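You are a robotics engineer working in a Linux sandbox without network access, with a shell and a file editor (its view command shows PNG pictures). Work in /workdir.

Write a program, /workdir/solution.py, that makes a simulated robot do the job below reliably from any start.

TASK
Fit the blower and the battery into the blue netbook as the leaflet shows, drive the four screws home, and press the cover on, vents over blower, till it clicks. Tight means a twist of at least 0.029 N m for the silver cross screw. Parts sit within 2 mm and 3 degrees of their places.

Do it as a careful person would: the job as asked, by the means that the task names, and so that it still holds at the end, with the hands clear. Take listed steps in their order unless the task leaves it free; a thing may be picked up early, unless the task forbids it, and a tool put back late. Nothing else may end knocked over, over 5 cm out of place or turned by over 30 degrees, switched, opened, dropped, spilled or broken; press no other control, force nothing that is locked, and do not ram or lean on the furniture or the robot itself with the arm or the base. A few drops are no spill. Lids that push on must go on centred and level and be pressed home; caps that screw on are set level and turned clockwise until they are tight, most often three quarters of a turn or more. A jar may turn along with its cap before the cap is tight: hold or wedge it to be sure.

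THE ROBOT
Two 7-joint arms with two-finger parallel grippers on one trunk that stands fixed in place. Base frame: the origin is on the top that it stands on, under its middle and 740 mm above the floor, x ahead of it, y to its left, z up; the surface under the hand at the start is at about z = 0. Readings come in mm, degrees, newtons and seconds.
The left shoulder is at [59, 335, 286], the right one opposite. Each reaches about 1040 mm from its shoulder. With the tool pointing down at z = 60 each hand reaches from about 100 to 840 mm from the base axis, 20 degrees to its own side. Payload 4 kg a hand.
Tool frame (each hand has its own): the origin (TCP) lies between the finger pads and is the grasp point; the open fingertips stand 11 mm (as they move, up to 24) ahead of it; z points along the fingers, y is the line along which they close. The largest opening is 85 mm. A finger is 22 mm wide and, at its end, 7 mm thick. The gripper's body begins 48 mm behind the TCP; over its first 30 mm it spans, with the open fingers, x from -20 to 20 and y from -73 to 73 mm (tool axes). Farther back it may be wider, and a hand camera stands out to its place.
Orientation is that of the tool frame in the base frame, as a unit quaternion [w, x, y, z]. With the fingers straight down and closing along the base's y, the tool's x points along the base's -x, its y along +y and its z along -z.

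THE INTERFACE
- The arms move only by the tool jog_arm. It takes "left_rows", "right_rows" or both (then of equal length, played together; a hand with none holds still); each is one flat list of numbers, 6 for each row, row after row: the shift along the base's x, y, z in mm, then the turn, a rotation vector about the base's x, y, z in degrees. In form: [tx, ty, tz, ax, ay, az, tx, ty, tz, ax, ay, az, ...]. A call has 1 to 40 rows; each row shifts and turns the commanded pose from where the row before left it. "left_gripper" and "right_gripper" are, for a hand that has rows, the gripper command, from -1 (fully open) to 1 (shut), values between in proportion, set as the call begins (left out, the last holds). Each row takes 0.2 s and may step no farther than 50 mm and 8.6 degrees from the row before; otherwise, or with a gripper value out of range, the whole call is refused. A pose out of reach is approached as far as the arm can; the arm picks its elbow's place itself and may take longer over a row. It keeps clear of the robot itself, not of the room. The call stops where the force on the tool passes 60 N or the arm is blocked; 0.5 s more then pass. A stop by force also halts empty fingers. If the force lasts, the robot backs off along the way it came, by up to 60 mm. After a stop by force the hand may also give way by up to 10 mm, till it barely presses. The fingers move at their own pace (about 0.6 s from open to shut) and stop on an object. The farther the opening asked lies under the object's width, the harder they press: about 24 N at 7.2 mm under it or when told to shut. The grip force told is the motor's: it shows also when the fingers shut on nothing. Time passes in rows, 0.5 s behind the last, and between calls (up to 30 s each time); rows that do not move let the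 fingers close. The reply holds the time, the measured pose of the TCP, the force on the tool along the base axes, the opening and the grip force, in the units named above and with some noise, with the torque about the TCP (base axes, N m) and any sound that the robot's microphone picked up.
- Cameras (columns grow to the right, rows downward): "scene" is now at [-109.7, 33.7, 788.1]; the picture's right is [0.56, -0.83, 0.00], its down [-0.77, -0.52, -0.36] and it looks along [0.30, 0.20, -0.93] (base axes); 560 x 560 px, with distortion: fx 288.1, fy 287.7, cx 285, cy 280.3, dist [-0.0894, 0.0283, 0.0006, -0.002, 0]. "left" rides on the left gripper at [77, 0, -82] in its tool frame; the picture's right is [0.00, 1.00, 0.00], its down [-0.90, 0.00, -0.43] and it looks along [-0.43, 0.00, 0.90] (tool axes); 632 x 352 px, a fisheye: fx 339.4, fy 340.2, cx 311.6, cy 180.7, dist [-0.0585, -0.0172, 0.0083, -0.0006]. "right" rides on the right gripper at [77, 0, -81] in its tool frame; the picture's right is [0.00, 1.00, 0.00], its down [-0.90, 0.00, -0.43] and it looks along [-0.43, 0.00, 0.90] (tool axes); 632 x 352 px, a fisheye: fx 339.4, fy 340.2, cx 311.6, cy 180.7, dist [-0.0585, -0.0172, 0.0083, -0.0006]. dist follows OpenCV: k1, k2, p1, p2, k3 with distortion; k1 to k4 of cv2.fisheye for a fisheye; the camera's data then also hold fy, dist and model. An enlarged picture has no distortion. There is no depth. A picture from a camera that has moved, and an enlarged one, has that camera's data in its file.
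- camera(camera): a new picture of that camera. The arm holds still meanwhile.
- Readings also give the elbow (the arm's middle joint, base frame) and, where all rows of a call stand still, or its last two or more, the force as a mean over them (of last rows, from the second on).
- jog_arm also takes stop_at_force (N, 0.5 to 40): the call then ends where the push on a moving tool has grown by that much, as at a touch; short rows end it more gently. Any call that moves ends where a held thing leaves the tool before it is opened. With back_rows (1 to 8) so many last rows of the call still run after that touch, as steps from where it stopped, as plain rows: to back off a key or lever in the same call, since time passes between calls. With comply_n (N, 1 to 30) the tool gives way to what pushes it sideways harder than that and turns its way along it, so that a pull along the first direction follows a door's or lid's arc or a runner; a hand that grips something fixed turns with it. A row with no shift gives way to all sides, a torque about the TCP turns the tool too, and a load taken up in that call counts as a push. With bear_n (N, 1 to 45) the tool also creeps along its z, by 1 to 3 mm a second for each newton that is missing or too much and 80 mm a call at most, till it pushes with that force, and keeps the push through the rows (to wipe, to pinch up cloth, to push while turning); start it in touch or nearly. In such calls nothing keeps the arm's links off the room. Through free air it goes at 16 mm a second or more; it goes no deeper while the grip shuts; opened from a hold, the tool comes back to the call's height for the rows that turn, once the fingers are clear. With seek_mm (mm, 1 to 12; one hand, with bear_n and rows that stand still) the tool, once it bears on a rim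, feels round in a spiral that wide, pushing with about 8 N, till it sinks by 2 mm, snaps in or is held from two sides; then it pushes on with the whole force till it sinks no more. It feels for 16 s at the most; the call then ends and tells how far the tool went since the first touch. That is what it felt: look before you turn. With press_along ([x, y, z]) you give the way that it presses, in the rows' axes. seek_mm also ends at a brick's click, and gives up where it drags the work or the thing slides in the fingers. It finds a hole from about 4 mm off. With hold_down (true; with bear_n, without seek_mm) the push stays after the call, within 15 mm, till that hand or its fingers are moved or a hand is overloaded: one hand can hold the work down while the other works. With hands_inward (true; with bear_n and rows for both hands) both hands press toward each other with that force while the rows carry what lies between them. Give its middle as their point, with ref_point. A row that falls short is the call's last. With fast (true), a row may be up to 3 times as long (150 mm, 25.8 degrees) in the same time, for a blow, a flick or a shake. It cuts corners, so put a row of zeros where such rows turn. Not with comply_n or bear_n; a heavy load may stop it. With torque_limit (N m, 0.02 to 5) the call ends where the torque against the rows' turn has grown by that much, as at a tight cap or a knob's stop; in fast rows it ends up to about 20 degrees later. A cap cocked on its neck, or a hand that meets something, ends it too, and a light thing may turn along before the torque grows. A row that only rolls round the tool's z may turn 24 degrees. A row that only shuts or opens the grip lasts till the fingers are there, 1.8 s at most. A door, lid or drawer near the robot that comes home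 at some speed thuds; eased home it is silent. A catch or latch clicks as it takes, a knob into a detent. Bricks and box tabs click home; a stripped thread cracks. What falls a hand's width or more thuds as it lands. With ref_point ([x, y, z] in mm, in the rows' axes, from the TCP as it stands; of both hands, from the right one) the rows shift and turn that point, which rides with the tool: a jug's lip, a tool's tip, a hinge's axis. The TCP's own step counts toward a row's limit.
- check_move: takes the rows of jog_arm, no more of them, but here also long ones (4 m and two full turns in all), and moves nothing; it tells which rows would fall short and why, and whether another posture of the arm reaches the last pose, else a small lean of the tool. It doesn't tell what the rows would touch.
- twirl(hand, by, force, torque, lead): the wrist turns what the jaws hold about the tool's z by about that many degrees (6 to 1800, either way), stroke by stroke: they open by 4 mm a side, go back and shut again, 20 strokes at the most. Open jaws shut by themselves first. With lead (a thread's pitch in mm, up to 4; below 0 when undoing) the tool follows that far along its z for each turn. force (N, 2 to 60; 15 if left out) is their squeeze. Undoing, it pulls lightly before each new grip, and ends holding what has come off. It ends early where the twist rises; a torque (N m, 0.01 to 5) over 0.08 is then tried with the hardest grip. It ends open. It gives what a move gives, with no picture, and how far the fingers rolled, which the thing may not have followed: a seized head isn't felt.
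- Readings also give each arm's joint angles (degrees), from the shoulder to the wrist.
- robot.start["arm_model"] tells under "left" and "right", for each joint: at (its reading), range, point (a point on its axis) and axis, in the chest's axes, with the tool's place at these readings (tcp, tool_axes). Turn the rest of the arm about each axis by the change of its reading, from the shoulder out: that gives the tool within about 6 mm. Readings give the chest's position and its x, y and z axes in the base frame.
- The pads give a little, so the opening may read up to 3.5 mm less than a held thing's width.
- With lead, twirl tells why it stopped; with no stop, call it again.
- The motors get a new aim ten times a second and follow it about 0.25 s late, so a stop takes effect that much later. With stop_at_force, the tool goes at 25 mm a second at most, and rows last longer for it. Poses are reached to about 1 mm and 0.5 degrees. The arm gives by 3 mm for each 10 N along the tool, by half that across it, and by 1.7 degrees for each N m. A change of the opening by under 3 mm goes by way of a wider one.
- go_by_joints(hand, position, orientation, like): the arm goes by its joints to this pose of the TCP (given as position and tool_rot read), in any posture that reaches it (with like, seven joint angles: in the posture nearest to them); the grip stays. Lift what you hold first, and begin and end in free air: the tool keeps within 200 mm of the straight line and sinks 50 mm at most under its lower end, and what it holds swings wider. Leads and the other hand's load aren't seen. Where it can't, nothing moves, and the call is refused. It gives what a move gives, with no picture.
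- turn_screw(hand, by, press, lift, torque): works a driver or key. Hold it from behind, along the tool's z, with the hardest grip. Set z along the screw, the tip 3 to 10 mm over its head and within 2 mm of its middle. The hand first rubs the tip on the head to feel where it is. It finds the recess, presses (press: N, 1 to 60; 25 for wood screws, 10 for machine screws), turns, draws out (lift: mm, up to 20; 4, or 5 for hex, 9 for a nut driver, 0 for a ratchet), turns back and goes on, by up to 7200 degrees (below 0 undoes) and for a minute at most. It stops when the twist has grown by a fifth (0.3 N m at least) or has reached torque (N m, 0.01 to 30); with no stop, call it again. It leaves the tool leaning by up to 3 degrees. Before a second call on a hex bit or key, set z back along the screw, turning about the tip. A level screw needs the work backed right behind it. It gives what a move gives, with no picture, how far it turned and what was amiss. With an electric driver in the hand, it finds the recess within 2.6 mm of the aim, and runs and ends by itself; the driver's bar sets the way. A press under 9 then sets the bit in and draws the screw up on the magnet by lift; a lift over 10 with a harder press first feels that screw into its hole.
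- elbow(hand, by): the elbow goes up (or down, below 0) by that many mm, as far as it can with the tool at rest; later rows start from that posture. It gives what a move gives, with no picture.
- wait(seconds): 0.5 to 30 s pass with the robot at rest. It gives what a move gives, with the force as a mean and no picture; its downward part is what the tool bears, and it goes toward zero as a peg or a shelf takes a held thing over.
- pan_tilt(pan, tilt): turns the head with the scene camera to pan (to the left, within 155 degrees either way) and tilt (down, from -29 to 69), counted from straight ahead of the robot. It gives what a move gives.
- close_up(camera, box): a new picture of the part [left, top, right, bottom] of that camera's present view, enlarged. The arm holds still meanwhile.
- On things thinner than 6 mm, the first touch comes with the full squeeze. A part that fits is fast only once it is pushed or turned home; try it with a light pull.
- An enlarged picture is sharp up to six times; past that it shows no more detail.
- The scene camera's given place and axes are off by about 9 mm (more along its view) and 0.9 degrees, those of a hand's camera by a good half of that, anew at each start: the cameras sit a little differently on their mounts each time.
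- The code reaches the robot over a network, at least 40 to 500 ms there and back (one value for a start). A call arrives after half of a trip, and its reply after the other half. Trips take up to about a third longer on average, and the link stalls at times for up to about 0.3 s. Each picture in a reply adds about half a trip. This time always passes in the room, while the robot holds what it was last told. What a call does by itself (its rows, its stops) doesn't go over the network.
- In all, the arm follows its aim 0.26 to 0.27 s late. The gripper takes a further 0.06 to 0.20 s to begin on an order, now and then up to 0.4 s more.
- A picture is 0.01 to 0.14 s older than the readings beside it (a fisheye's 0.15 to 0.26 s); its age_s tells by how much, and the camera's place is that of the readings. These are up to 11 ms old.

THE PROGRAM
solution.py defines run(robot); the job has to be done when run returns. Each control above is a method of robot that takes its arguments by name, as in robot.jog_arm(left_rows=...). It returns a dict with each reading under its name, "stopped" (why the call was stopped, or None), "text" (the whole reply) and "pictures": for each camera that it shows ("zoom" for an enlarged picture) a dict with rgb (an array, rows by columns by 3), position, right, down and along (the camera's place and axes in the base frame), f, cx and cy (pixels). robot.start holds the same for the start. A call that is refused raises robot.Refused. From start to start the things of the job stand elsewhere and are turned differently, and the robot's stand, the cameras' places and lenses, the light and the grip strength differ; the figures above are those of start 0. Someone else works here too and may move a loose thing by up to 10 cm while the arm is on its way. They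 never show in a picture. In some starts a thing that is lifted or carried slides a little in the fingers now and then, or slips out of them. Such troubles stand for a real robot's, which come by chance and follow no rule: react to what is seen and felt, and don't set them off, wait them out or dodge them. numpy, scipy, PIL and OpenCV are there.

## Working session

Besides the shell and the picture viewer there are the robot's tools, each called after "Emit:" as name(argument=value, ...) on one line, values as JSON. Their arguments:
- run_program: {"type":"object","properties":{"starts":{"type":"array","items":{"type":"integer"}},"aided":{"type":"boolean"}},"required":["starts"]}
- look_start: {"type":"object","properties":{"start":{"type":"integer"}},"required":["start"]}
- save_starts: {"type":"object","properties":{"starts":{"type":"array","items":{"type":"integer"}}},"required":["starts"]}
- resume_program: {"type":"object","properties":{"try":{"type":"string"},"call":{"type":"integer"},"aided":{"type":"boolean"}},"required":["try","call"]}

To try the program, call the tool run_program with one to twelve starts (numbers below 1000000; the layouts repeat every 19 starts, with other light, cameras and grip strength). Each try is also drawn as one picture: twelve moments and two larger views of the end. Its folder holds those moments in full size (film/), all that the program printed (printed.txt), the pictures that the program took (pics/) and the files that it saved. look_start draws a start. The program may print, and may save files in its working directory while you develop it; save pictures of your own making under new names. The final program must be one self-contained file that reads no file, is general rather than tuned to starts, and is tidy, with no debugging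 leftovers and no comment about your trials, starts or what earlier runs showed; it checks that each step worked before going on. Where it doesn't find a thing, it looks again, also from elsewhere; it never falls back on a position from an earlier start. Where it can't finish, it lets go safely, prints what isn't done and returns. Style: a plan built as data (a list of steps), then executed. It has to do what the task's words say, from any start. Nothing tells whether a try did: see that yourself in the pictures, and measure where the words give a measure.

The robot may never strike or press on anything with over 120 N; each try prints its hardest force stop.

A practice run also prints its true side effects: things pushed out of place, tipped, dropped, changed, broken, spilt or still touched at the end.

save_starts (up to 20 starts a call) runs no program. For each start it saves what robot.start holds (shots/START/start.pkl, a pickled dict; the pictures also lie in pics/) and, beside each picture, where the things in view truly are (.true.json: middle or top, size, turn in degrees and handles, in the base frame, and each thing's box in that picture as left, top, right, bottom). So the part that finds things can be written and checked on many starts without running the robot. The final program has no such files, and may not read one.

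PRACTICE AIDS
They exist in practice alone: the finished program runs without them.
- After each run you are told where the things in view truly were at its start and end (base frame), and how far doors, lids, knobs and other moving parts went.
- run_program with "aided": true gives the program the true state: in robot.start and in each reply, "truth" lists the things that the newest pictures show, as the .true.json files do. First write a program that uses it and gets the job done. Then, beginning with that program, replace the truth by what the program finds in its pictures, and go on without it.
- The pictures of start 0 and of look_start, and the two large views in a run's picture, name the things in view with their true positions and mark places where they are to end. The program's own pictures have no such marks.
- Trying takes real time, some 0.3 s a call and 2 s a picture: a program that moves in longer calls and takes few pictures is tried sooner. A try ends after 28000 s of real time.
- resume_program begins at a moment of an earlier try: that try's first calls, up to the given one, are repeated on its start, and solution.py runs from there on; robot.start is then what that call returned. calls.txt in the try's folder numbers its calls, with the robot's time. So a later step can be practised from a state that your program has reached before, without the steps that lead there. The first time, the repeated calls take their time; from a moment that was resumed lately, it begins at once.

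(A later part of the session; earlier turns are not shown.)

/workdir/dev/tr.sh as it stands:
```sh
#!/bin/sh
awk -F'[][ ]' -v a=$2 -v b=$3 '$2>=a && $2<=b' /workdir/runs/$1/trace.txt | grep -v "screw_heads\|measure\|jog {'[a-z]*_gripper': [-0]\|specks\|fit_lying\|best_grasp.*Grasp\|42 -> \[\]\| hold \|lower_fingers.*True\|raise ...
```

Emit:
run_program(starts=[120,121,122,123,124,125,126,127,128,129], aided=true)

```text
start 120: the program ran to its end; ended at 1702 s after 1003 calls; force stops 0; side effects: none; picture: runs/054_start120/film.png
truly, at the start (base frame, mm): netbook blower middle [243.0, -72.0, 4.0], turned -146.0 degrees; flat netbook battery middle [250.0, 78.0, 17.0], turned 0.0 degrees; silver cross screw middle [72.0, 105.0, 6.0], turned -47.0 degrees; silver cross screw middle [64.0, -89.0, 6.0], turned 179.0 degrees; silver cross screw middle [89.0, -116.0, 6.0], turned -48.0 degrees; silver cross screw middle [65.0, 218.0, 6.0], turned 98.0 degrees; blue netbook cover middle [105.0, 659.0, 22.0], turned 15.0 degrees; green cross screwdriver middle [336.0, -53.0, 70.0], turned -87.0 degrees; screwdriver foot middle [335.0, -53.0, 20.0], turned -87.0 degrees; battery rest middle [250.0, 71.0, 6.0], turned 0.0 degrees; leaflet middle [512.0, 262.0, 133.0], turned -91.0 degrees; screw rail middle [150.0, -35.0, 9.0], turned -90.0 degrees; blue netbook middle [235.0, 300.0, 13.0], turned -90.0 degrees; new case fan middle [170.0, -200.0, 5.0], turned -90.0 degrees; cover rest middle [125.0, 582.0, 10.0], turned 116.0 degrees
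truly, at the end (base frame, mm): netbook blower middle [296.0, 386.0, 14.0], turned -90.0 degrees; flat netbook battery middle [211.0, 299.0, 15.0], turned -90.0 degrees; silver cross screw middle [168.0, 334.0, 13.0], turned 118.0 degrees; blue netbook cover middle [105.0, 659.0, 22.0], turned 15.0 degrees; blue netbook middle [253.0, 300.0, 13.0], turned -90.0 degrees; cover rest middle [125.0, 582.0, 10.0], turned 116.0 degrees; battery rest middle [250.0, 71.0, 6.0], turned 0.0 degrees; leaflet middle [512.0, 262.0, 133.0], turned -91.0 degrees; screw rail middle [150.0, -35.0, 9.0], turned -90.0 degrees; green cross screwdriver middle [336.0, -53.0, 70.0], turned -87.0 degrees; screwdriver foot middle [335.0, -53.0, 20.0], turned -87.0 degrees

start 121: the program ran to its end; ended at 1654 s after 833 calls; force stops 0; side effects: none; picture: runs/054_start121/film.png
truly, at the start (base frame, mm): netbook blower middle [274.0, -61.0, 4.0], turned -69.0 degrees; flat netbook battery middle [292.0, 101.0, 17.0], turned 3.0 degrees; silver cross screw middle [148.0, -191.0, 6.0], turned -155.0 degrees; silver cross screw middle [138.0, 288.0, 6.0], turned 70.0 degrees; silver cross screw middle [157.0, 255.0, 6.0], turned 145.0 degrees; silver cross screw middle [263.0, 37.0, 6.0], turned 92.0 degrees; blue netbook cover middle [150.0, 629.0, 23.0], turned 58.0 degrees; green cross screwdriver middle [382.0, -16.0, 70.0], turned -91.0 degrees; screwdriver foot middle [381.0, -16.0, 20.0], turned -91.0 degrees; battery rest middle [292.0, 94.0, 6.0], turned 3.0 degrees; screw rail middle [200.0, -35.0, 9.0], turned -90.0 degrees; new case fan middle [220.0, -200.0, 5.0], turned -90.0 degrees; blue netbook middle [285.0, 300.0, 13.0], turned -90.0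 degrees; leaflet middle [543.0, 325.0, 133.0], turned -93.0 degrees; mini computer lid middle [265.0, -370.0, 63.0], turned -90.0 degrees
truly, at the end (base frame, mm): netbook blower middle [269.0, -73.0, 4.0], turned -69.0 degrees; flat netbook battery middle [292.0, 49.0, 15.0], turned 2.0 degrees; silver cross screw middle [148.0, -191.0, 6.0], turned -155.0 degrees; silver cross screw middle [138.0, 288.0, 6.0], turned 70.0 degrees; silver cross screw middle [157.0, 255.0, 6.0], turned 145.0 degrees; silver cross screw middle [300.0, 13.0, 3.0], turned -22.0 degrees; blue netbook cover middle [150.0, 629.0, 23.0], turned 58.0 degrees; green cross screwdriver middle [400.0, -15.0, 70.0], turned 89.0 degrees; screwdriver foot middle [401.0, -15.0, 20.0], turned -85.0 degrees; battery rest middle [292.0, 76.0, 6.0], turned 3.0 degrees; screw rail middle [201.0, -44.0, 9.0], turned -89.0 degrees; new case fan middle [220.0, -200.0, 5.0], turned -90.0 degrees; blue netbook middle [271.0, 235.0, 13.0], turned -87.0 degrees; leaflet middle [543.0, 325.0, 133.0], turned -93.0 degrees; mini computer lid middle [265.0, -370.0, 63.0], turned -90.0 degrees; leaflet middle [479.0, -400.0, 133.0], turned -90.0 degrees

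start 122: the program ran to its end; ended at 1763 s after 814 calls; force stops 0; side effects: none; picture: runs/054_start122/film.png
truly, at the start (base frame, mm): netbook blower middle [319.0, -76.0, 4.0], turned -86.0 degrees; flat netbook battery middle [288.0, 90.0, 17.0], turned -2.0 degrees; silver cross screw middle [33.0, -94.0, 6.0], turned 172.0 degrees; silver cross screw middle [419.0, -93.0, 6.0], turned 48.0 degrees; silver cross screw middle [21.0, 171.0, 6.0], turned 132.0 degrees; silver cross screw middle [147.0, 111.0, 6.0], turned -129.0 degrees; blue netbook cover middle [212.0, 687.0, 23.0], turned 86.0 degrees; green cross screwdriver middle [485.0, -5.0, 70.0], turned -120.0 degrees; leaflet middle [567.0, 350.0, 133.0], turned -101.0 degrees; battery rest middle [287.0, 83.0, 6.0], turned -2.0 degrees; screwdriver foot middle [484.0, -5.0, 20.0], turned -120.0 degrees; screw rail middle [200.0, -35.0, 9.0], turned -90.0 degrees; blue netbook middle [285.0, 300.0, 13.0], turned -90.0 degrees; new case fan middle [220.0, -200.0, 5.0], turned -90.0 degrees
truly, at the end (base frame, mm): netbook blower middle [319.0, -76.0, 4.0], turned -86.0 degrees; flat netbook battery middle [285.0, 81.0, 17.0], turned 8.0 degrees; silver cross screw middle [419.0, -93.0, 6.0], turned 48.0 degrees; silver cross screw middle [145.0, 19.0, 3.0], turned -137.0 degrees; blue netbook cover middle [212.0, 687.0, 23.0], turned 86.0 degrees; green cross screwdriver middle [422.0, -5.0, 27.0], turned 65.0 degrees; screwdriver foot middle [481.0, -11.0, 20.0], turned -127.0 degrees; battery rest middle [288.0, 83.0, 6.0], turned -2.0 degrees; screw rail middle [200.0, -35.0, 9.0], turned -90.0 degrees; blue netbook middle [285.0, 300.0, 13.0], turned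 -90.0 degrees; leaflet middle [567.0, 350.0, 133.0], turned -101.0 degrees; new case fan middle [220.0, -200.0, 5.0], turned -90.0 degrees

start 123: the program ran to its end; ended at 1690 s after 809 calls; force stops 0; side effects: none; picture: runs/054_start123/film.png
truly, at the start (base frame, mm): netbook blower middle [332.0, -416.0, 4.0], turned -170.0 degrees; flat netbook battery middle [290.0, -208.0, 17.0], turned 0.0 degrees; silver cross screw middle [293.0, -290.0, 6.0], turned 127.0 degrees; silver cross screw middle [130.0, -159.0, 6.0], turned -174.0 degrees; silver cross screw middle [348.0, -266.0, 6.0], turned -69.0 degrees; silver cross screw middle [219.0, -442.0, 6.0], turned -132.0 degrees; blue netbook cover middle [317.0, 408.0, 22.0], turned -33.0 degrees; green cross screwdriver middle [384.0, -334.0, 70.0], turned -86.0 degrees; leaflet middle [536.0, -69.0, 133.0], turned -92.0 degrees; screwdriver foot middle [383.0, -334.0, 20.0], turned -86.0 degrees; leaflet middle [479.0, -700.0, 133.0], turned -90.0 degrees; new case fan middle [220.0, -500.0, 5.0], turned -90.0 degrees; screw rail middle [200.0, -335.0, 9.0], turned -90.0 degrees; blue netbook middle [285.0, 0.0, 13.0], turned -90.0 degrees; mini computer lid middle [265.0, -670.0, 63.0], turned -90.0 degrees; mini computer middle [265.0, -670.0, 29.0], turned -90.0 degrees
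truly, at the end (base frame, mm): netbook blower middle [328.0, 86.0, 14.0], turned -90.0 degrees; flat netbook battery middle [241.0, 1.0, 15.0], turned -90.0 degrees; silver cross screw middle [199.0, 57.0, 13.0], turned 129.0 degrees; silver cross screw middle [224.0, 107.0, 21.0], turned -171.0 degrees; silver cross screw middle [203.0, -106.0, 13.0], turned -153.0 degrees; silver cross screw middle [263.0, 58.0, 25.0], turned -130.0 degrees; blue netbook cover middle [317.0, 408.0, 22.0], turned -33.0 degrees; blue netbook middle [284.0, 0.0, 13.0], turned -90.0 degrees; cover rest middle [247.0, 356.0, 10.0], turned 79.0 degrees; leaflet middle [536.0, -69.0, 133.0], turned -92.0 degrees; battery rest middle [290.0, -215.0, 6.0], turned 0.0 degrees

start 124: the program ran to its end; ended at 1662 s after 781 calls; force stops 0; side effects: none; picture: runs/054_start124/film.png
truly, at the start (base frame, mm): netbook blower middle [280.0, -166.0, 4.0], turned -112.0 degrees; flat netbook battery middle [310.0, -14.0, 17.0], turned -2.0 degrees; silver cross screw middle [140.0, -233.0, 6.0], turned -142.0 degrees; silver cross screw middle [145.0, 137.0, 6.0], turned -123.0 degrees; silver cross screw middle [101.0, 13.0, 6.0], turned -18.0 degrees; blue netbook cover middle [288.0, 483.0, 22.0], turned -167.0 degrees; green cross screwdriver middle [392.0, -143.0, 70.0], turned -73.0 degrees; screwdriver foot middle [391.0, -143.0, 20.0], turned -73.0 degrees; leaflet middle [583.0, 167.0, 133.0], turned -96.0 degrees; battery rest middle [310.0, -21.0, 6.0], turned -2.0 degrees; cover rest middle [320.0, 551.0, 10.0], turned 101.0 degrees; screw rail middle [200.0, -135.0, 9.0], turned -90.0 degrees; blue netbook middle [285.0, 200.0, 13.0], turned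 -90.0 degrees; new case fan middle [220.0, -300.0, 5.0], turned -90.0 degrees
truly, at the end (base frame, mm): netbook blower middle [279.0, -170.0, 4.0], turned -116.0 degrees; flat netbook battery middle [312.0, -14.0, 17.0], turned -6.0 degrees; silver cross screw middle [140.0, -233.0, 6.0], turned -142.0 degrees; silver cross screw middle [145.0, 137.0, 6.0], turned -123.0 degrees; silver cross screw middle [101.0, 13.0, 6.0], turned -18.0 degrees; blue netbook cover middle [288.0, 483.0, 22.0], turned -167.0 degrees; green cross screwdriver middle [386.0, -131.0, 70.0], turned -104.0 degrees; screwdriver foot middle [388.0, -130.0, 20.0], turned -80.0 degrees; battery rest middle [310.0, -21.0, 6.0], turned -2.0 degrees; screw rail middle [200.0, -136.0, 9.0], turned -90.0 degrees; new case fan middle [220.0, -300.0, 5.0], turned -90.0 degrees; leaflet middle [583.0, 167.0, 133.0], turned -96.0 degrees; mini computer lid middle [265.0, -470.0, 63.0], turned -90.0 degrees; blue netbook middle [285.0, 200.0, 13.0], turned -90.0 degrees; leaflet middle [479.0, -500.0, 133.0], turned -90.0 degrees; mini computer middle [265.0, -470.0, 29.0], turned -90.0 degrees

start 125: the program ran to its end; ended at 1662 s after 909 calls; force stops 0; side effects: none; picture: runs/054_start125/film.png
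truly, at the start (base frame, mm): netbook blower middle [236.0, -112.0, 4.0], turned 178.0 degrees; flat netbook battery middle [220.0, -20.0, 17.0], turned -2.0 degrees; silver cross screw middle [307.0, -188.0, 6.0], turned 29.0 degrees; silver cross screw middle [97.0, 78.0, 6.0], turned -174.0 degrees; silver cross screw middle [225.0, -190.0, 6.0], turned -124.0 degrees; silver cross screw middle [259.0, -194.0, 6.0], turned 154.0 degrees; blue netbook cover middle [284.0, 574.0, 23.0], turned 74.0 degrees; green cross screwdriver middle [403.0, -119.0, 70.0], turned -113.0 degrees; leaflet middle [482.0, 154.0, 133.0], turned -86.0 degrees; screwdriver foot middle [403.0, -119.0, 20.0], turned -113.0 degrees; battery rest middle [220.0, -27.0, 6.0], turned -2.0 degrees; screw rail middle [150.0, -135.0, 9.0], turned -90.0 degrees; blue netbook middle [235.0, 200.0, 13.0], turned -90.0 degrees
truly, at the end (base frame, mm): netbook blower middle [304.0, 285.0, 14.0], turned -90.0 degrees; flat netbook battery middle [219.0, 201.0, 15.0], turned -90.0 degrees; silver cross screw middle [307.0, -188.0, 6.0], turned 29.0 degrees; silver cross screw middle [175.0, 95.0, 13.0], turned 1.0 degrees; silver cross screw middle [259.0, -194.0, 6.0], turned 154.0 degrees; blue netbook cover middle [284.0, 574.0, 23.0], turned 74.0 degrees; blue netbook middle [261.0, 200.0, 13.0], turned -90.0 degrees; battery rest middle [220.0, -27.0, 6.0], turned -2.0 degrees; leaflet middle [482.0, 154.0, 133.0], turned -86.0 degrees; screw rail middle [150.0, -135.0, 9.0], turned -90.0 degrees; green cross screwdriver middle [403.0, -119.0, 70.0], turned -113.0 degrees; screwdriver foot middle [403.0, -119.0, 20.0], turned -113.0 degrees

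start 126: the program ran to its end; ended at 582 s after 235 calls; force stops 0; side effects: nb screw is still touched; picture: runs/054_start126/film.png
truly, at the start (base frame, mm): netbook blower middle [280.0, -200.0, 4.0], turned 124.0 degrees; flat netbook battery middle [271.0, -13.0, 17.0], turned -2.0 degrees; silver cross screw middle [100.0, 222.0, 6.0], turned 160.0 degrees; silver cross screw middle [145.0, 178.0, 6.0], turned -16.0 degrees; silver cross screw middle [219.0, -222.0, 6.0], turned -89.0 degrees; silver cross screw middle [251.0, -117.0, 6.0], turned 134.0 degrees; blue netbook cover middle [260.0, 551.0, 23.0], turned 142.0 degrees; green cross screwdriver middle [379.0, -148.0, 70.0], turned -110.0 degrees; leaflet middle [547.0, 128.0, 133.0], turned -84.0 degrees; battery rest middle [271.0, -20.0, 6.0], turned -2.0 degrees; cover rest middle [266.0, 475.0, 10.0], turned 78.0 degrees; screwdriver foot middle [378.0, -148.0, 20.0], turned -110.0 degrees; blue netbook middle [285.0, 200.0, 13.0], turned -90.0 degrees; screw rail middle [200.0, -135.0, 9.0], turned -90.0 degrees
truly, at the end (base frame, mm): netbook blower middle [329.0, 285.0, 14.0], turned -90.0 degrees; flat netbook battery middle [242.0, 200.0, 15.0], turned -90.0 degrees; silver cross screw middle [226.0, 307.0, 21.0], turned 161.0 degrees; silver cross screw middle [312.0, -323.0, 1017.0], turned 115.0 degrees; blue netbook cover middle [260.0, 551.0, 23.0], turned 142.0 degrees
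Stopped (raise the hand clear and empty it: the right arm has no free way). Not done: raise the hand clear and empty it; stand stray screws on the table; drop test; stand a screw in hole 2; stand a screw in hole 3; stand a screw in hole 4; drive the screw in hole 1 home; drive the screw in hole 2 home; drive the screw in hole 3 home; drive the screw in hole 4 home; lay the cover on; press the cover till it clicks.

start 127: the program ran to its end; ended at 1667 s after 732 calls; force stops 0; side effects: none; picture: runs/054_start127/film.png
truly, at the start (base frame, mm): netbook blower middle [46.0, -99.0, 4.0], turned 17.0 degrees; flat netbook battery middle [240.0, -258.0, 17.0], turned 0.0 degrees; silver cross screw middle [221.0, -372.0, 6.0], turned 117.0 degrees; silver cross screw middle [66.0, -106.0, 14.0], turned -100.0 degrees; silver cross screw middle [194.0, -444.0, 6.0], turned -3.0 degrees; blue netbook cover middle [300.0, 289.0, 23.0], turned -153.0 degrees; leaflet middle [493.0, -153.0, 133.0], turned -90.0 degrees; blue netbook middle [235.0, -50.0, 13.0], turned -90.0 degrees; leaflet middle [429.0, -750.0, 133.0], turned -90.0 degrees; green cross screwdriver middle [351.0, -342.0, 70.0], turned -92.0 degrees; battery rest middle [240.0, -265.0, 6.0], turned 0.0 degrees; cover rest middle [355.0, 231.0, 10.0], turned 105.0 degrees; screwdriver foot middle [350.0, -342.0, 20.0], turned -92.0 degrees; mini computer lid middle [215.0, -720.0, 63.0], turned -90.0 degrees; mini computer middle [215.0, -720.0, 29.0], turned -90.0 degrees; new case fan middle [170.0, -550.0, 5.0], turned -90.0 degrees
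truly, at the end (base frame, mm): netbook blower middle [279.0, 35.0, 14.0], turned -90.0 degrees; flat netbook battery middle [192.0, -50.0, 15.0], turned -90.0 degrees; silver cross screw middle [217.0, -99.0, 13.0], turned -103.0 degrees; silver cross screw middle [175.0, 57.0, 21.0], turned -70.0 degrees; silver cross screw middle [194.0, -444.0, 6.0], turned -3.0 degrees; blue netbook cover middle [300.0, 289.0, 23.0], turned -153.0 degrees; blue netbook middle [235.0, -50.0, 13.0], turned -90.0 degrees; battery rest middle [240.0, -265.0, 6.0], turned 0.0 degrees; leaflet middle [493.0, -153.0, 133.0], turned -90.0 degrees; green cross screwdriver middle [351.0, -342.0, 70.0], turned -92.0 degrees; screwdriver foot middle [350.0, -342.0, 20.0], turned -92.0 degrees; screw rail middle [150.0, -385.0, 9.0], turned -90.0 degrees; cover rest middle [355.0, 231.0, 10.0], turned 105.0 degrees

start 128: the program ran to its end; ended at 1656 s after 732 calls; force stops 0; side effects: none; picture: runs/054_start128/film.png
truly, at the start (base frame, mm): netbook blower middle [99.0, 207.0, 4.0], turned -108.0 degrees; flat netbook battery middle [301.0, -16.0, 17.0], turned 1.0 degrees; silver cross screw middle [116.0, -124.0, 6.0], turned 141.0 degrees; silver cross screw middle [138.0, -73.0, 6.0], turned 162.0 degrees; silver cross screw middle [470.0, -119.0, 6.0], turned 26.0 degrees; silver cross screw middle [126.0, 104.0, 6.0], turned 89.0 degrees; blue netbook cover middle [240.0, 584.0, 23.0], turned 24.0 degrees; green cross screwdriver middle [312.0, -106.0, 70.0], turned -88.0 degrees; leaflet middle [560.0, 124.0, 133.0], turned -84.0 degrees; battery rest middle [301.0, -23.0, 6.0], turned 1.0 degrees; blue netbook middle [285.0, 200.0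, 13.0], turned -90.0 degrees; screwdriver foot middle [311.0, -106.0, 20.0], turned -87.0 degrees; screw rail middle [200.0, -135.0, 9.0], turned -90.0 degrees; cover rest middle [264.0, 519.0, 10.0], turned 87.0 degrees
truly, at the end (base frame, mm): netbook blower middle [328.0, 286.0, 14.0], turned -90.0 degrees; flat netbook battery middle [241.0, 200.0, 15.0], turned -90.0 degrees; silver cross screw middle [470.0, -119.0, 6.0], turned 26.0 degrees; silver cross screw middle [225.0, 308.0, 21.0], turned 62.0 degrees; blue netbook cover middle [240.0, 584.0, 23.0], turned 24.0 degrees; blue netbook middle [285.0, 201.0, 13.0], turned -90.0 degrees; battery rest middle [301.0, -23.0, 6.0], turned 1.0 degrees; green cross screwdriver middle [312.0, -106.0, 70.0], turned -88.0 degrees; screwdriver foot middle [311.0, -106.0, 20.0], turned -87.0 degrees; leaflet middle [560.0, 124.0, 133.0], turned -84.0 degrees; screw rail middle [200.0, -135.0, 9.0], turned -90.0 degrees; cover rest middle [264.0, 519.0, 10.0], turned 87.0 degrees; new case fan middle [220.0, -300.0, 5.0], turned -90.0 degrees

start 129: the program ran to its end; ended at 1713 s after 1142 calls; force stops 0; side effects: none; picture: runs/054_start129/film.png
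truly, at the start (base frame, mm): netbook blower middle [241.0, 69.0, 4.0], turned 56.0 degrees; flat netbook battery middle [238.0, 230.0, 17.0], turned -1.0 degrees; silver cross screw middle [104.0, 154.0, 6.0], turned 103.0 degrees; silver cross screw middle [229.0, 139.0, 6.0], turned -122.0 degrees; silver cross screw middle [21.0, 231.0, 6.0], turned 95.0 degrees; blue netbook cover middle [98.0, 770.0, 22.0], turned -154.0 degrees; leaflet middle [514.0, 465.0, 133.0], turned -87.0 degrees; green cross screwdriver middle [381.0, 130.0, 70.0], turned -103.0 degrees; screwdriver foot middle [380.0, 131.0, 20.0], turned -103.0 degrees; blue netbook middle [235.0, 450.0, 13.0], turned -90.0 degrees; leaflet middle [429.0, -250.0, 133.0], turned -90.0 degrees; new case fan middle [170.0, -50.0, 5.0], turned -90.0 degrees; mini computer lid middle [215.0, -220.0, 63.0], turned -90.0 degrees; screw rail middle [150.0, 115.0, 9.0], turned -90.0 degrees; battery rest middle [238.0, 223.0, 6.0], turned -1.0 degrees; mini computer middle [215.0, -220.0, 29.0], turned -90.0 degrees
truly, at the end (base frame, mm): netbook blower middle [299.0, 536.0, 14.0], turned -90.0 degrees; flat netbook battery middle [213.0, 450.0, 15.0], turned -90.0 degrees; silver cross screw middle [238.0, 376.0, 13.0], turned 116.0 degrees; silver cross screw middle [337.0, 496.0, 13.0], turned 103.0 degrees; blue netbook cover middle [98.0, 770.0, 22.0], turned -154.0 degrees; leaflet middle [429.0, -250.0, 133.0], turned -90.0 degrees; mini computer lid middle [215.0, -220.0, 63.0], turned -90.0 degrees; mini computer middle [215.0, -220.0, 29.0], turned -90.0 degrees; knurled thumb screw middle [156.0, -279.0, 63.0], turned -90.0 degrees; new case fan middle [170.0, -50.0, 5.0], turned -90.0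 degrees; green cross screwdriver middle [381.0, 130.0, 70.0], turned -103.0 degrees; red scrap tray middle [190.0, -420.0, 15.0], turned -90.0 degrees; screwdriver foot middle [380.0, 131.0, 20.0], turned -103.0 degrees; screw rail middle [150.0, 115.0, 9.0], turned -90.0 degrees
```

```bash
cd /workdir; for s in 120 123 125 127 128 129 126; do echo "== $s"; grep -E "DROP AT|TROUBLE|CRASH|push_out|make_way|STEP.*(drop test|find the)" runs/054_start$s/trace.txt | grep -v "test drop" | cut -c1-150 | head -48; done
```

```text
== 120
[199 p46 t356] STEP 5 drop test
[212 p48 t376] DROP AT [ 80. -54.] 15
[247 p51 t434] STEP 9 drop test
[262 p53 t453] DROP AT [ 44. -37.] 40
[280 p57 t481] TROUBLE Trouble('a screw is not where it was') at locate_screw < stand_stray
[310 p59 t532] STEP 15 drop test
[315 p60 t539] TROUBLE Trouble("the screw 7 doesn't rest as it seemed to")
[344 p62 t604] STEP 18 drop test
[357 p64 t622] DROP AT [-61. -68.] 19
[380 p66 t680]   push_out screw 8 -> True
[392 p67 t713]   push_out screw 8 -> True
[406 p68 t748]   push_out screw 8 -> True
[419 p69 t784]   push_out screw 8 -> True
[422 p70 t788]   push_out screw 8 -> False
[422 p70 t788]   make_way screw 8 -> None
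[496 p81 t936]   push_out screw 9 -> True
[505 p84 t946] TROUBLE Trouble('a screw is not where it was') at locate_screw < sight < pick < stand_stray
[540 p96 t998] TROUBLE Trouble('a screw is not where it was') at locate_screw < stand_stray
[553 p99 t1024] TROUBLE Trouble('a screw is not where it was') at locate_screw < stand_stray
[624 p114 t1114] TROUBLE Trouble('a screw is not where it was') at locate_screw < sight < pick < stand_stray
[774 p172 t1326] STEP 38 drop test
[789 p174 t1352] DROP AT [-68. -11.] 6
[828 p186 t1412] TROUBLE Trouble('a screw is not where it was') at locate_screw < stand_stray
[864 p195 t1480]   push_out screw 13 -> True
[893 p197 t1535] STEP 46 drop test
[906 p199 t1561] DROP AT [-67. -19.] 6
[941 p210 t1612] TROUBLE Trouble('a screw is not where it was') at locate_screw < stand_stray
[994 p216 t1702] TROUBLE Trouble("the left arm can't get to [180. 328. 152.]") at glide < hop < hop < travel < approach < poke < push_out < pick < sta
== 123
[141 p39 t296] STEP 5 drop test
[150 p42 t311] TROUBLE Trouble('a screw is not where it was')
[152 p42 t315] STEP 7 drop test
[165 p44 t346] DROP AT [ 67. -34.] 6
[205 p51 t407] TROUBLE Trouble('a screw is not where it was') at locate_screw < stand_stray
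[207 p51 t411] STEP 13 drop test
[219 p53 t430] DROP AT [103. -63.] 6
[237 p55 t468]   push_out screw 8 -> True
[245 p56 t491]   push_out screw 8 -> True
[257 p58 t525]   push_out screw 8 -> True
[268 p60 t562]   push_out screw 8 -> True
[279 p62 t598]   push_out screw 8 -> True
[290 p64 t635]   push_out screw 8 -> True
[303 p66 t673]   push_out screw 8 -> True
[314 p68 t709]   push_out screw 8 -> True
[326 p70 t746]   push_out screw 8 -> True
[338 p72 t778]   push_out screw 8 -> True
[341 p73 t781]   push_out screw 8 -> False
[341 p73 t781]   make_way screw 8 -> None
[417 p105 t890] STEP 28 drop test
[434 p110 t929] TROUBLE Trouble('a screw is not where it was')
[478 p124 t1008]   push_out screw 9 -> False
[520 p127 t1106] STEP 32 drop test
[524 p128 t1114] TROUBLE Trouble("the screw 9 doesn't rest as it seemed to")
[532 p130 t1127]   push_out screw 9 -> False
[644 p142 t1375] STEP 35 drop test
[657 p144 t1398] DROP AT [-56. -36.] 35
[714 p160 t1494]   push_out screw 10 -> True
[726 p162 t1524]   push_out screw 10 -> True
[739 p164 t1556]   push_out screw 10 -> True
[749 p167 t1573]   push_out screw 10 -> False
[749 p167 t1573]   make_way screw 10 -> None
[749 p167 t1573] STEP 42 drop test
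[767 p169 t1621] DROP AT [-57. -21.] 6
== 125
[176 p45 t294] STEP 5 drop test
[191 p47 t323] DROP AT [-52. -21.] 6
[298 p60 t548]   push_out screw 5 -> False
[330 p67 t601] TROUBLE Trouble('a screw is not where it was') at locate_screw < sight < pick < move_aside < pick < stand_stray
[332 p67 t604] STEP 11 drop test
[335 p68 t608] TROUBLE Trouble("the screw 6 doesn't rest as it seemed to")
[340 p69 t612]   push_out screw 6 -> False
[420 p75 t776] STEP 14 drop test
[436 p77 t803] DROP AT [-54. -15.] 6
[467 p81 t855] STEP 18 drop test
[480 p83 t881] DROP AT [ 60. -65.] 33
[560 p96 t1012]   push_out screw 9 -> True
[593 p101 t1060] TROUBLE Trouble('the screw 9 could not be gripped') at pick < stand_stray
[611 p104 t1100]   push_out screw 8 -> True
[619 p105 t1131]   push_out screw 8 -> True
[627 p106 t1157]   push_out screw 8 -> True
[635 p107 t1183]   push_out screw 8 -> True
[644 p108 t1210]   push_out screw 8 -> True
[652 p109 t1231]   push_out screw 8 -> True
[655 p110 t1234]   push_out screw 8 -> False
[655 p110 t1234]   make_way screw 8 -> None
[707 p130 t1296] TROUBLE Trouble('a screw is not where it was') at locate_screw < stand_stray
[718 p133 t1306] TROUBLE Trouble('a screw is not where it was') at locate_screw < stand_stray
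[786 p156 t1392] TROUBLE Trouble('a screw is not where it was') at locate_screw < stand_stray
[812 p164 t1437]   push_out screw 13 -> True
[820 p165 t1458]   push_out screw 13 -> True
[831 p167 t1483]   push_out screw 13 -> True
[840 p170 t1493] TROUBLE Trouble('a screw is not where it was') at locate_screw < stand_stray
[856 p173 t1526]   push_out screw 14 -> True
[865 p174 t1548]   push_out screw 14 -> True
[873 p175 t1570]   push_out screw 14 -> True
[884 p177 t1595]   push_out screw 14 -> True
[893 p178 t1618]   push_out screw 14 -> True
[901 p179 t1640]   push_out screw 14 -> True
[909 p180 t1662]   push_out screw 14 -> True
== 127
[194 p47 t333] STEP 5 drop test
[208 p49 t355] DROP AT [132. -76.] 14
[241 p53 t409] STEP 9 drop test
[254 p55 t424] DROP AT [-75. -50.] 28
[295 p64 t498] STEP 13 drop test
[308 p66 t522] DROP AT [107.  -5.] 12
[339 p70 t563] STEP 17 drop test
[343 p71 t567] TROUBLE Trouble("the screw 7 doesn't rest as it seemed to")
[348 p72 t572]   push_out screw 7 -> False
[405 p77 t683] TROUBLE OutOfReach('the right arm has no free way') at travel < approach < take < pick < stand_stray
[414 p79 t724] TROUBLE OutOfReach('the right arm has no free way') at travel < approach < take < pick < stand_stray
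[423 p81 t765] TROUBLE OutOfReach('the right arm has no free way') at travel < approach < take < pick < stand_stray
[432 p83 t806] TROUBLE OutOfReach('the right arm has no free way') at travel < approach < take < pick < stand_stray
[441 p85 t847] TROUBLE OutOfReach('the right arm has no free way') at travel < approach < take < pick < stand_stray
[450 p87 t888] TROUBLE OutOfReach('the right arm has no free way') at travel < approach < take < pick < stand_stray
[459 p89 t929] TROUBLE OutOfReach('the right arm has no free way') at travel < approach < take < pick < stand_stray
[468 p91 t969] TROUBLE OutOfReach('the right arm has no free way') at travel < approach < take < pick < stand_stray
[477 p93 t1010] TROUBLE OutOfReach('the right arm has no free way') at travel < approach < take < pick < stand_stray
[486 p95 t1051] TROUBLE OutOfReach('the right arm has no free way') at travel < approach < take < pick < stand_stray
[495 p97 t1092] TROUBLE OutOfReach('the right arm has no free way') at travel < approach < take < pick < stand_stray
[504 p99 t1133] TROUBLE OutOfReach('the right arm has no free way') at travel < approach < take < pick < stand_stray
[513 p101 t1174] TROUBLE OutOfReach('the right arm has no free way') at travel < approach < take < pick < stand_stray
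[522 p103 t1214] TROUBLE OutOfReach('the right arm has no free way') at travel < approach < take < pick < stand_stray
[548 p105 t1308] STEP 48 drop test
[553 p106 t1316] TROUBLE Trouble("the screw 7 doesn't rest as it seemed to")
[558 p107 t1322]   push_out screw 7 -> False
[596 p110 t1390] STEP 51 drop test
[610 p112 t1415] DROP AT [-79.   0.] 16
[688 p119 t1569] STEP 55 drop test
[702 p121 t1594] DROP AT [ 46. -19.] 6
[723 p123 t1638]   push_out screw 9 -> True
[731 p124 t1667]   push_out screw 9 -> True
== 128
[175 p39 t370] TROUBLE Trouble('a screw is not where it was') at locate_screw < sight < pick < set_screw
[190 p45 t403] TROUBLE Trouble("the screw 5 doesn't rest as it seemed to") at pick < set_screw
[195 p46 t411]   push_out screw 5 -> False
[270 p54 t583] STEP 11 drop test
[283 p56 t608] DROP AT [131. -45.] 32
[297 p61 t626] STEP 14 drop test
[300 p62 t634] TROUBLE Trouble("the screw 6 doesn't rest as it seemed to")
[305 p63 t641]   push_out screw 6 -> False
[373 p71 t832] STEP 17 drop test
[378 p72 t842] TROUBLE Trouble("the screw 6 doesn't rest as it seemed to")
[436 p80 t987] TROUBLE Stuck('go_by_joints was refused: it found no way there; nothing moved') at call < _called < command < _cmded < go < hop < hop <
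[453 p82 t1033] TROUBLE Stuck('go_by_joints was refused: it found no way there; nothing moved') at call < _called < command < _cmded < go < hop < hop 
[483 p84 t1127] STEP 24 drop test
[495 p86 t1158] DROP AT [  7. -60.] 11
[525 p90 t1225] STEP 28 drop test
[537 p92 t1255] DROP AT [-63. -24.] 6
[549 p94 t1280]   push_out screw 8 -> False
[610 p99 t1432] STEP 32 drop test
[625 p101 t1469] DROP AT [ 79. -87.] 38
[643 p105 t1505] TROUBLE Trouble('a screw is not where it was') at locate_screw < stand_stray
[653 p106 t1535]   push_out screw 10 -> True
[662 p107 t1559]   push_out screw 10 -> True
[665 p108 t1562]   push_out screw 10 -> False
[665 p108 t1562]   make_way screw 10 -> None
== 129
[201 p46 t380] STEP 5 drop test
[218 p48 t416] DROP AT [ 60. -20.] 6
[226 p48 t431] STEP 7 drop test
[239 p50 t451] DROP AT [-48. -11.] 6
[247 p50 t464] STEP 9 drop test
[263 p52 t486] DROP AT [ 73. -18.] 6
[270 p52 t496] STEP 11 drop test
[288 p55 t526] TROUBLE Trouble('a screw is not where it was')
[306 p57 t565]   push_out screw 8 -> True
[366 p67 t666] TROUBLE Trouble('a screw is not where it was') at locate_screw < sight < pick < stand_stray
[395 p73 t704] TROUBLE Trouble("the screw 10 doesn't rest as it seemed to") at pick < stand_stray
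[400 p74 t710]   push_out screw 9 -> False
[400 p74 t710]   make_way screw 9 -> None
[409 p77 t721] TROUBLE Trouble('a screw is not where it was') at locate_screw < stand_stray
[434 p86 t753] TROUBLE Trouble('a screw is not where it was') at locate_screw < stand_stray
[464 p95 t790] TROUBLE Trouble('a screw is not where it was') at locate_screw < sight < pick < stand_stray
[510 p105 t855] STEP 30 drop test
[515 p106 t865] TROUBLE Trouble("the screw 13 doesn't rest as it seemed to")
[520 p107 t870]   push_out screw 13 -> False
[560 p110 t943] STEP 33 drop test
[571 p113 t958] TROUBLE Trouble('a screw is not where it was')
[664 p133 t1095]   push_out screw 14 -> True
[693 p137 t1143] TROUBLE Trouble('the screw 14 could not be gripped') at pick < stand_stray
[728 p144 t1187] TROUBLE Trouble('the held thing slipped out of the fingers') at command < _cmded < go < hop < travel < approach < carry < set_down < 
[761 p156 t1221] TROUBLE Trouble('a screw is not where it was') at locate_screw < stand_stray
[911 p204 t1412] TROUBLE Trouble('a screw is not where it was') at locate_screw < sight < pick < stand_stray
[976 p227 t1486] TROUBLE Trouble('a screw is not where it was') at locate_screw < stand_stray
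[1041 p256 t1558] STEP 51 drop test
[1055 p259 t1589] TROUBLE Trouble('a screw is not where it was')
[1063 p263 t1595] STEP 54 drop test
[1076 p266 t1633] TROUBLE Trouble('a screw is not where it was')
[1087 p270 t1643] STEP 57 find the screws | screws [] {0: 27.0}
== 126
[170 p43 t342] STEP 5 drop test
[182 p45 t361] DROP AT [-77. -50.] 35
[212 p53 t420]   push_out screw 5 -> True
[216 p54 t426]   push_out screw 5 -> False
[230 p56 t452] TROUBLE OutOfReach('the right arm has no free way') at travel < approach < carry < set_down < move_aside < pick < stand_stray
[231 p56 t484] TROUBLE OutOfReach('the right arm has no free way') at travel < approach < carry < set_down < put_away < recover
[232 p56 t515] TROUBLE OutOfReach('the right arm has no free way') at travel < approach < carry < set_down < put_away < recover
[233 p56 t547] TROUBLE OutOfReach('the right arm has no free way') at travel < approach < carry < set_down < put_away < recover
[233 p56 t547] TROUBLE OutOfReach('the right arm has no free way') at travel < approach < carry < set_down < put_away < recover
[233 p56 t547] TROUBLE OutOfReach('the right arm has no free way') at travel < approach < carry < set_down < put_away < recover
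```

```bash
cd /workdir; dev/tr.sh 054_start126 182 235 230; dev/tr.sh 054_start127 340 425 230 | head -50
```

```text
[182 p45 t361]   take screw 4 -> True
[182 p45 t361] DROP AT [-77. -50.] 35
[184 p45 t366]    TRUE silver cross screw [227, 213, 26] 91.0 176 
[185 p45 t366] DROP [236.2, 276.6, 60.5, 0, 0]
[185 p45 t366] TROUBLE Trouble('test drop')
[187 p45 t369] STEP 7 look for a missing screw | [('ST', 251.4, -115.5, 0.0), ('ST', 219.9, -222.1, 0.0)] {0: 27.0}
[203 p52 t394]   screws_in p51 [236.2, 211.6, 18.2] 42 -> [[ON_ITS_HEAD [227.5, 213.9, 18.2, 0, 0]]]
[203 p52 t394] STEP 8 stand stray screws on the table | [('ST', 251.4, -115.5, 0.0), ('ST', 219.9, -222.1, 0.0), ('ON', 227.5, 213.9, 18.2)] {0: 27.0}
[206 p53 t398]   screws_in p52 [227.5, 213.9, 18.2] 16 -> [[ON_ITS_HEAD [227.9, 213.7, 18.2, 0, 0]]]
[206 p53 t398]   best_grasp screw 5 -> None
[206 p53 t398]   best_grasp screw 5 -> None
[206 p53 t398]   best_grasp screw 5 -> None
[206 p53 t398]   best_grasp screw 5 -> None
[210 p53 t419]    TRUE silver cross screw [234, 208, 25] 90.0 180 
[211 p53 t419]   jog {'bear_n': 2, 'press_along': [0, 0, -1], 'stop_at_force': 6} [252.7, 189.3, 47.9, 47.3, 155.5] open 70.9 [-1.6, 1.1, 2.5] [0.05, 0.11, 0] 
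[212 p53 t420]   push_out screw 5 -> True
[212 p53 t420] STEP 9 stand stray screws on the table | [('ST', 251.4, -115.5, 0.0), ('ST', 219.9, -222.1, 0.0), ('ON', 231.5, 211, 18.2)] {0: 27.0}
[216 p54 t426]   screws_in p53 [231.5, 211, 18.2] 16 -> [[ON_ITS_HEAD [234.9, 206.1, 18.2, 0, 0]]]
[216 p54 t426]   best_grasp screw 5 -> None
[216 p54 t426]   best_grasp screw 5 -> None
[216 p54 t426]   best_grasp screw 5 -> None
[216 p54 t426]   best_grasp screw 5 -> None
[216 p54 t426]   push_out screw 5 -> False
[216 p54 t426]   best_grasp screw 5 -> None
[219 p55 t432]   screws_in p54 [234.9, 206.1, 18.2] 16 -> [[ON_ITS_HEAD [234.9, 206.1, 18.2, 0, 0]]]
[219 p55 t432]   best_grasp screw 5 -> None
[219 p55 t432]   free_place screw 5 -> [140, 120, 0, 0, 0]
[222 p56 t436]   screws_in p55 [234.9, 206.1, 18.2] 16 -> [[ON_ITS_HEAD [235, 206.1, 18.2, 0, 0]]]
[228 p56 t450]   jog {'right_gripper': 1.0} [242.9, 206.5, 43.9, 0.1, 179.7] open 7.1 [0, 0.7, 1.1] [-0.01, 0.03, -0.02] 
[228 p56 t451]    TRUE silver cross screw [235, 206, 31] 92.0 180 
[230 p56 t452]   take screw 5 -> True
[230 p56 t452] TROUBLE OutOfReach('the right arm has no free way') at travel < approach < carry < set_down < move_aside < pick < stand_stray
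[231 p56 t484]   free_place screw 5 -> [140, 120, 0, -0.2, 0]
[231 p56 t484] TROUBLE OutOfReach('the right arm has no free way') at travel < approach < carry < set_down < put_away < recover
[232 p56 t515]   free_place screw 5 -> [140, 120, 0, -0.2, 0]
[232 p56 t515] TROUBLE OutOfReach('the right arm has no free way') at travel < approach < carry < set_down < put_away < recover
[233 p56 t547]   free_place screw 5 -> [140, 120, 0, -0.2, 0]
[233 p56 t547] TROUBLE OutOfReach('the right arm has no free way') at travel < approach < carry < set_down < put_away < recover
[233 p56 t547]   free_place screw 5 -> [140, 120, 0, -0.2, 0]
[233 p56 t547] TROUBLE OutOfReach('the right arm has no free way') at travel < approach < carry < set_down < put_away < recover
[233 p56 t547]   free_place screw 5 -> [140, 120, 0, -0.2, 0]
[233 p56 t547] TROUBLE OutOfReach('the right arm has no free way') at travel < approach < carry < set_down < put_away < recover
[233 p56 t547]   free_place screw 5 -> [140, 120, 0, -0.2, 0]
[233 p56 t547]   free_place screw 5 -> [140, 120, 0, -0.2, 0]
[235 p56 t582] END wall 996 cpu 340 MB 477 {'go_by_joints': (104, 227), 'pan_tilt': (1, 1), 'camera': (1, 1), 'close_up': (56, 65), 'wait': (33, 20), 'jog_arm': (40, 60)}
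[343 p71 t567]   screws_in p70 [100.1, -119.9, 0] 16 -> [[LIES [97.4, -114.5, 0, 115.9, 0]]]
[343 p71 t567] TROUBLE Trouble("the screw 7 doesn't rest as it seemed to")
[345 p71 t570] STEP 19 stand stray screws on the table | [('ST', 352.8, -406.8, 0.0), ('ST', 193.9, -445.8, 0.0), ('LI', 97.4, -114.5, 0.0)] {0: 27.0}
[348 p72 t572]   screws_in p71 [97.4, -114.5, 0] 16 -> [[LIES [97.3, -114.3, 0, 117, 0]]]
[348 p72 t572]   best_grasp screw 7 -> None
[348 p72 t572]   best_grasp screw 7 -> None
[348 p72 t572]   best_grasp screw 7 -> None
[348 p72 t572]   best_grasp screw 7 -> None
[348 p72 t572]   push_out screw 7 -> False
[348 p72 t572]   best_grasp screw 7 -> None
[351 p73 t577]   screws_in p72 [97.3, -114.3, 0] 16 -> [[LIES [98.5, -114.2, 0, 89.9, 0]]]
[351 p73 t577]   best_grasp screw 7 -> None
[351 p73 t577]   free_place screw 7 -> [100, 60, 0, 134.9, 0]
[357 p74 t597]   screws_in p73 [98.5, -114.2, 0] 16 -> [[LIES [98.6, -113.8, 0, 94.8, 0]]]
[362 p74 t610]    TRUE silver cross screw [96, -117, 4] 4.0 92 
[363 p74 t610]   jog {'right_gripper': 1.0} [102, -113.8, 30.1, -175.3, 155] open 0.1 [3.2, -1.6, 10.1] [-0.03, -0.01, 0.02] 
[363 p74 t611]    TRUE silver cross screw [94, -119, 3] -6.0 75 
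[365 p74 t612]   take screw 7 -> False
[369 p75 t617]   screws_in p74 [98.6, -113.8, 0] 16 -> [[LIES [94.8, -118.7, 0, 95.5, 0]]]
[375 p75 t629]   jog {'right_gripper': 1.0} [99, -115.4, 30.8, -174.4, 155.3] open 0.0 [3.2, 3.2, 13.1] [0.09, -0.03, -0.01] 
[375 p75 t631]    TRUE silver cross screw [94, -122, 3] -15.0 75 
[377 p75 t632]   take screw 7 -> False
[381 p76 t637]   screws_in p75 [94.8, -118.7, 0] 16 -> [[LIES [93.5, -121.7, 0, 84.2, 0]]]
[388 p76 t656]   jog {'right_gripper': 1.0} [94.2, -116.5, 26.6, 84.3, 155.1] open 7.1 [0.3, 0.9, -0.8] [0.02, 0.03, -0.02] 
[388 p76 t658]    TRUE silver cross screw [94, -122, 9] -14.0 79 
[390 p76 t659]   take screw 7 -> True
[397 p76 t671]   feel [100, 60, 0, 134.9, 0] 8 -> -0.44
[404 p77 t681]   screws_in p76 [100.1, 60.1, 0] 16 -> [[LIES [101, 59.5, 0, 145, 0]]]
[405 p77 t683] TROUBLE OutOfReach('the right arm has no free way') at travel < approach < take < pick < stand_stray
[407 p77 t715] STEP 21 stand stray screws on the table | [('ST', 352.8, -406.8, 0.0), ('ST', 193.9, -445.8, 0.0), ('LI', 101, 59.5, 0.0)] {0: 27.0}
[410 p78 t718]   screws_in p77 [101, 59.5, 0] 16 -> [[LIES [100.8, 59.7, 0, 137.9, 0]]]
[413 p79 t722]   screws_in p78 [100.8, 59.7, 0] 16 -> [[LIES [100.8, 59.5, 0, 139.3, 0]]]
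[414 p79 t724] TROUBLE OutOfReach('the right arm has no free way') at travel < approach < take < pick < stand_stray
[416 p79 t756] STEP 23 stand stray screws on the table | [('ST', 352.8, -406.8, 0.0), ('ST', 193.9, -445.8, 0.0), ('LI', 100.8, 59.5, 0.0)] {0: 27.0}
[419 p80 t759]   screws_in p79 [100.8, 59.5, 0] 16 -> [[LIES [101.2, 59.4, 0, 139.2, 0]]]
[422 p81 t763]   screws_in p80 [101.2, 59.4, 0] 16 -> [[LIES [101.1, 59.2, 0, 145, 0]]]
[423 p81 t765] TROUBLE OutOfReach('the right arm has no free way') at travel < approach < take < pick < stand_stray
[425 p81 t798] STEP 25 stand stray screws on the table | [('ST', 352.8, -406.8, 0.0), ('ST', 193.9, -445.8, 0.0), ('LI', 101.1, 59.2, 0.0)] {0: 27.0}
```

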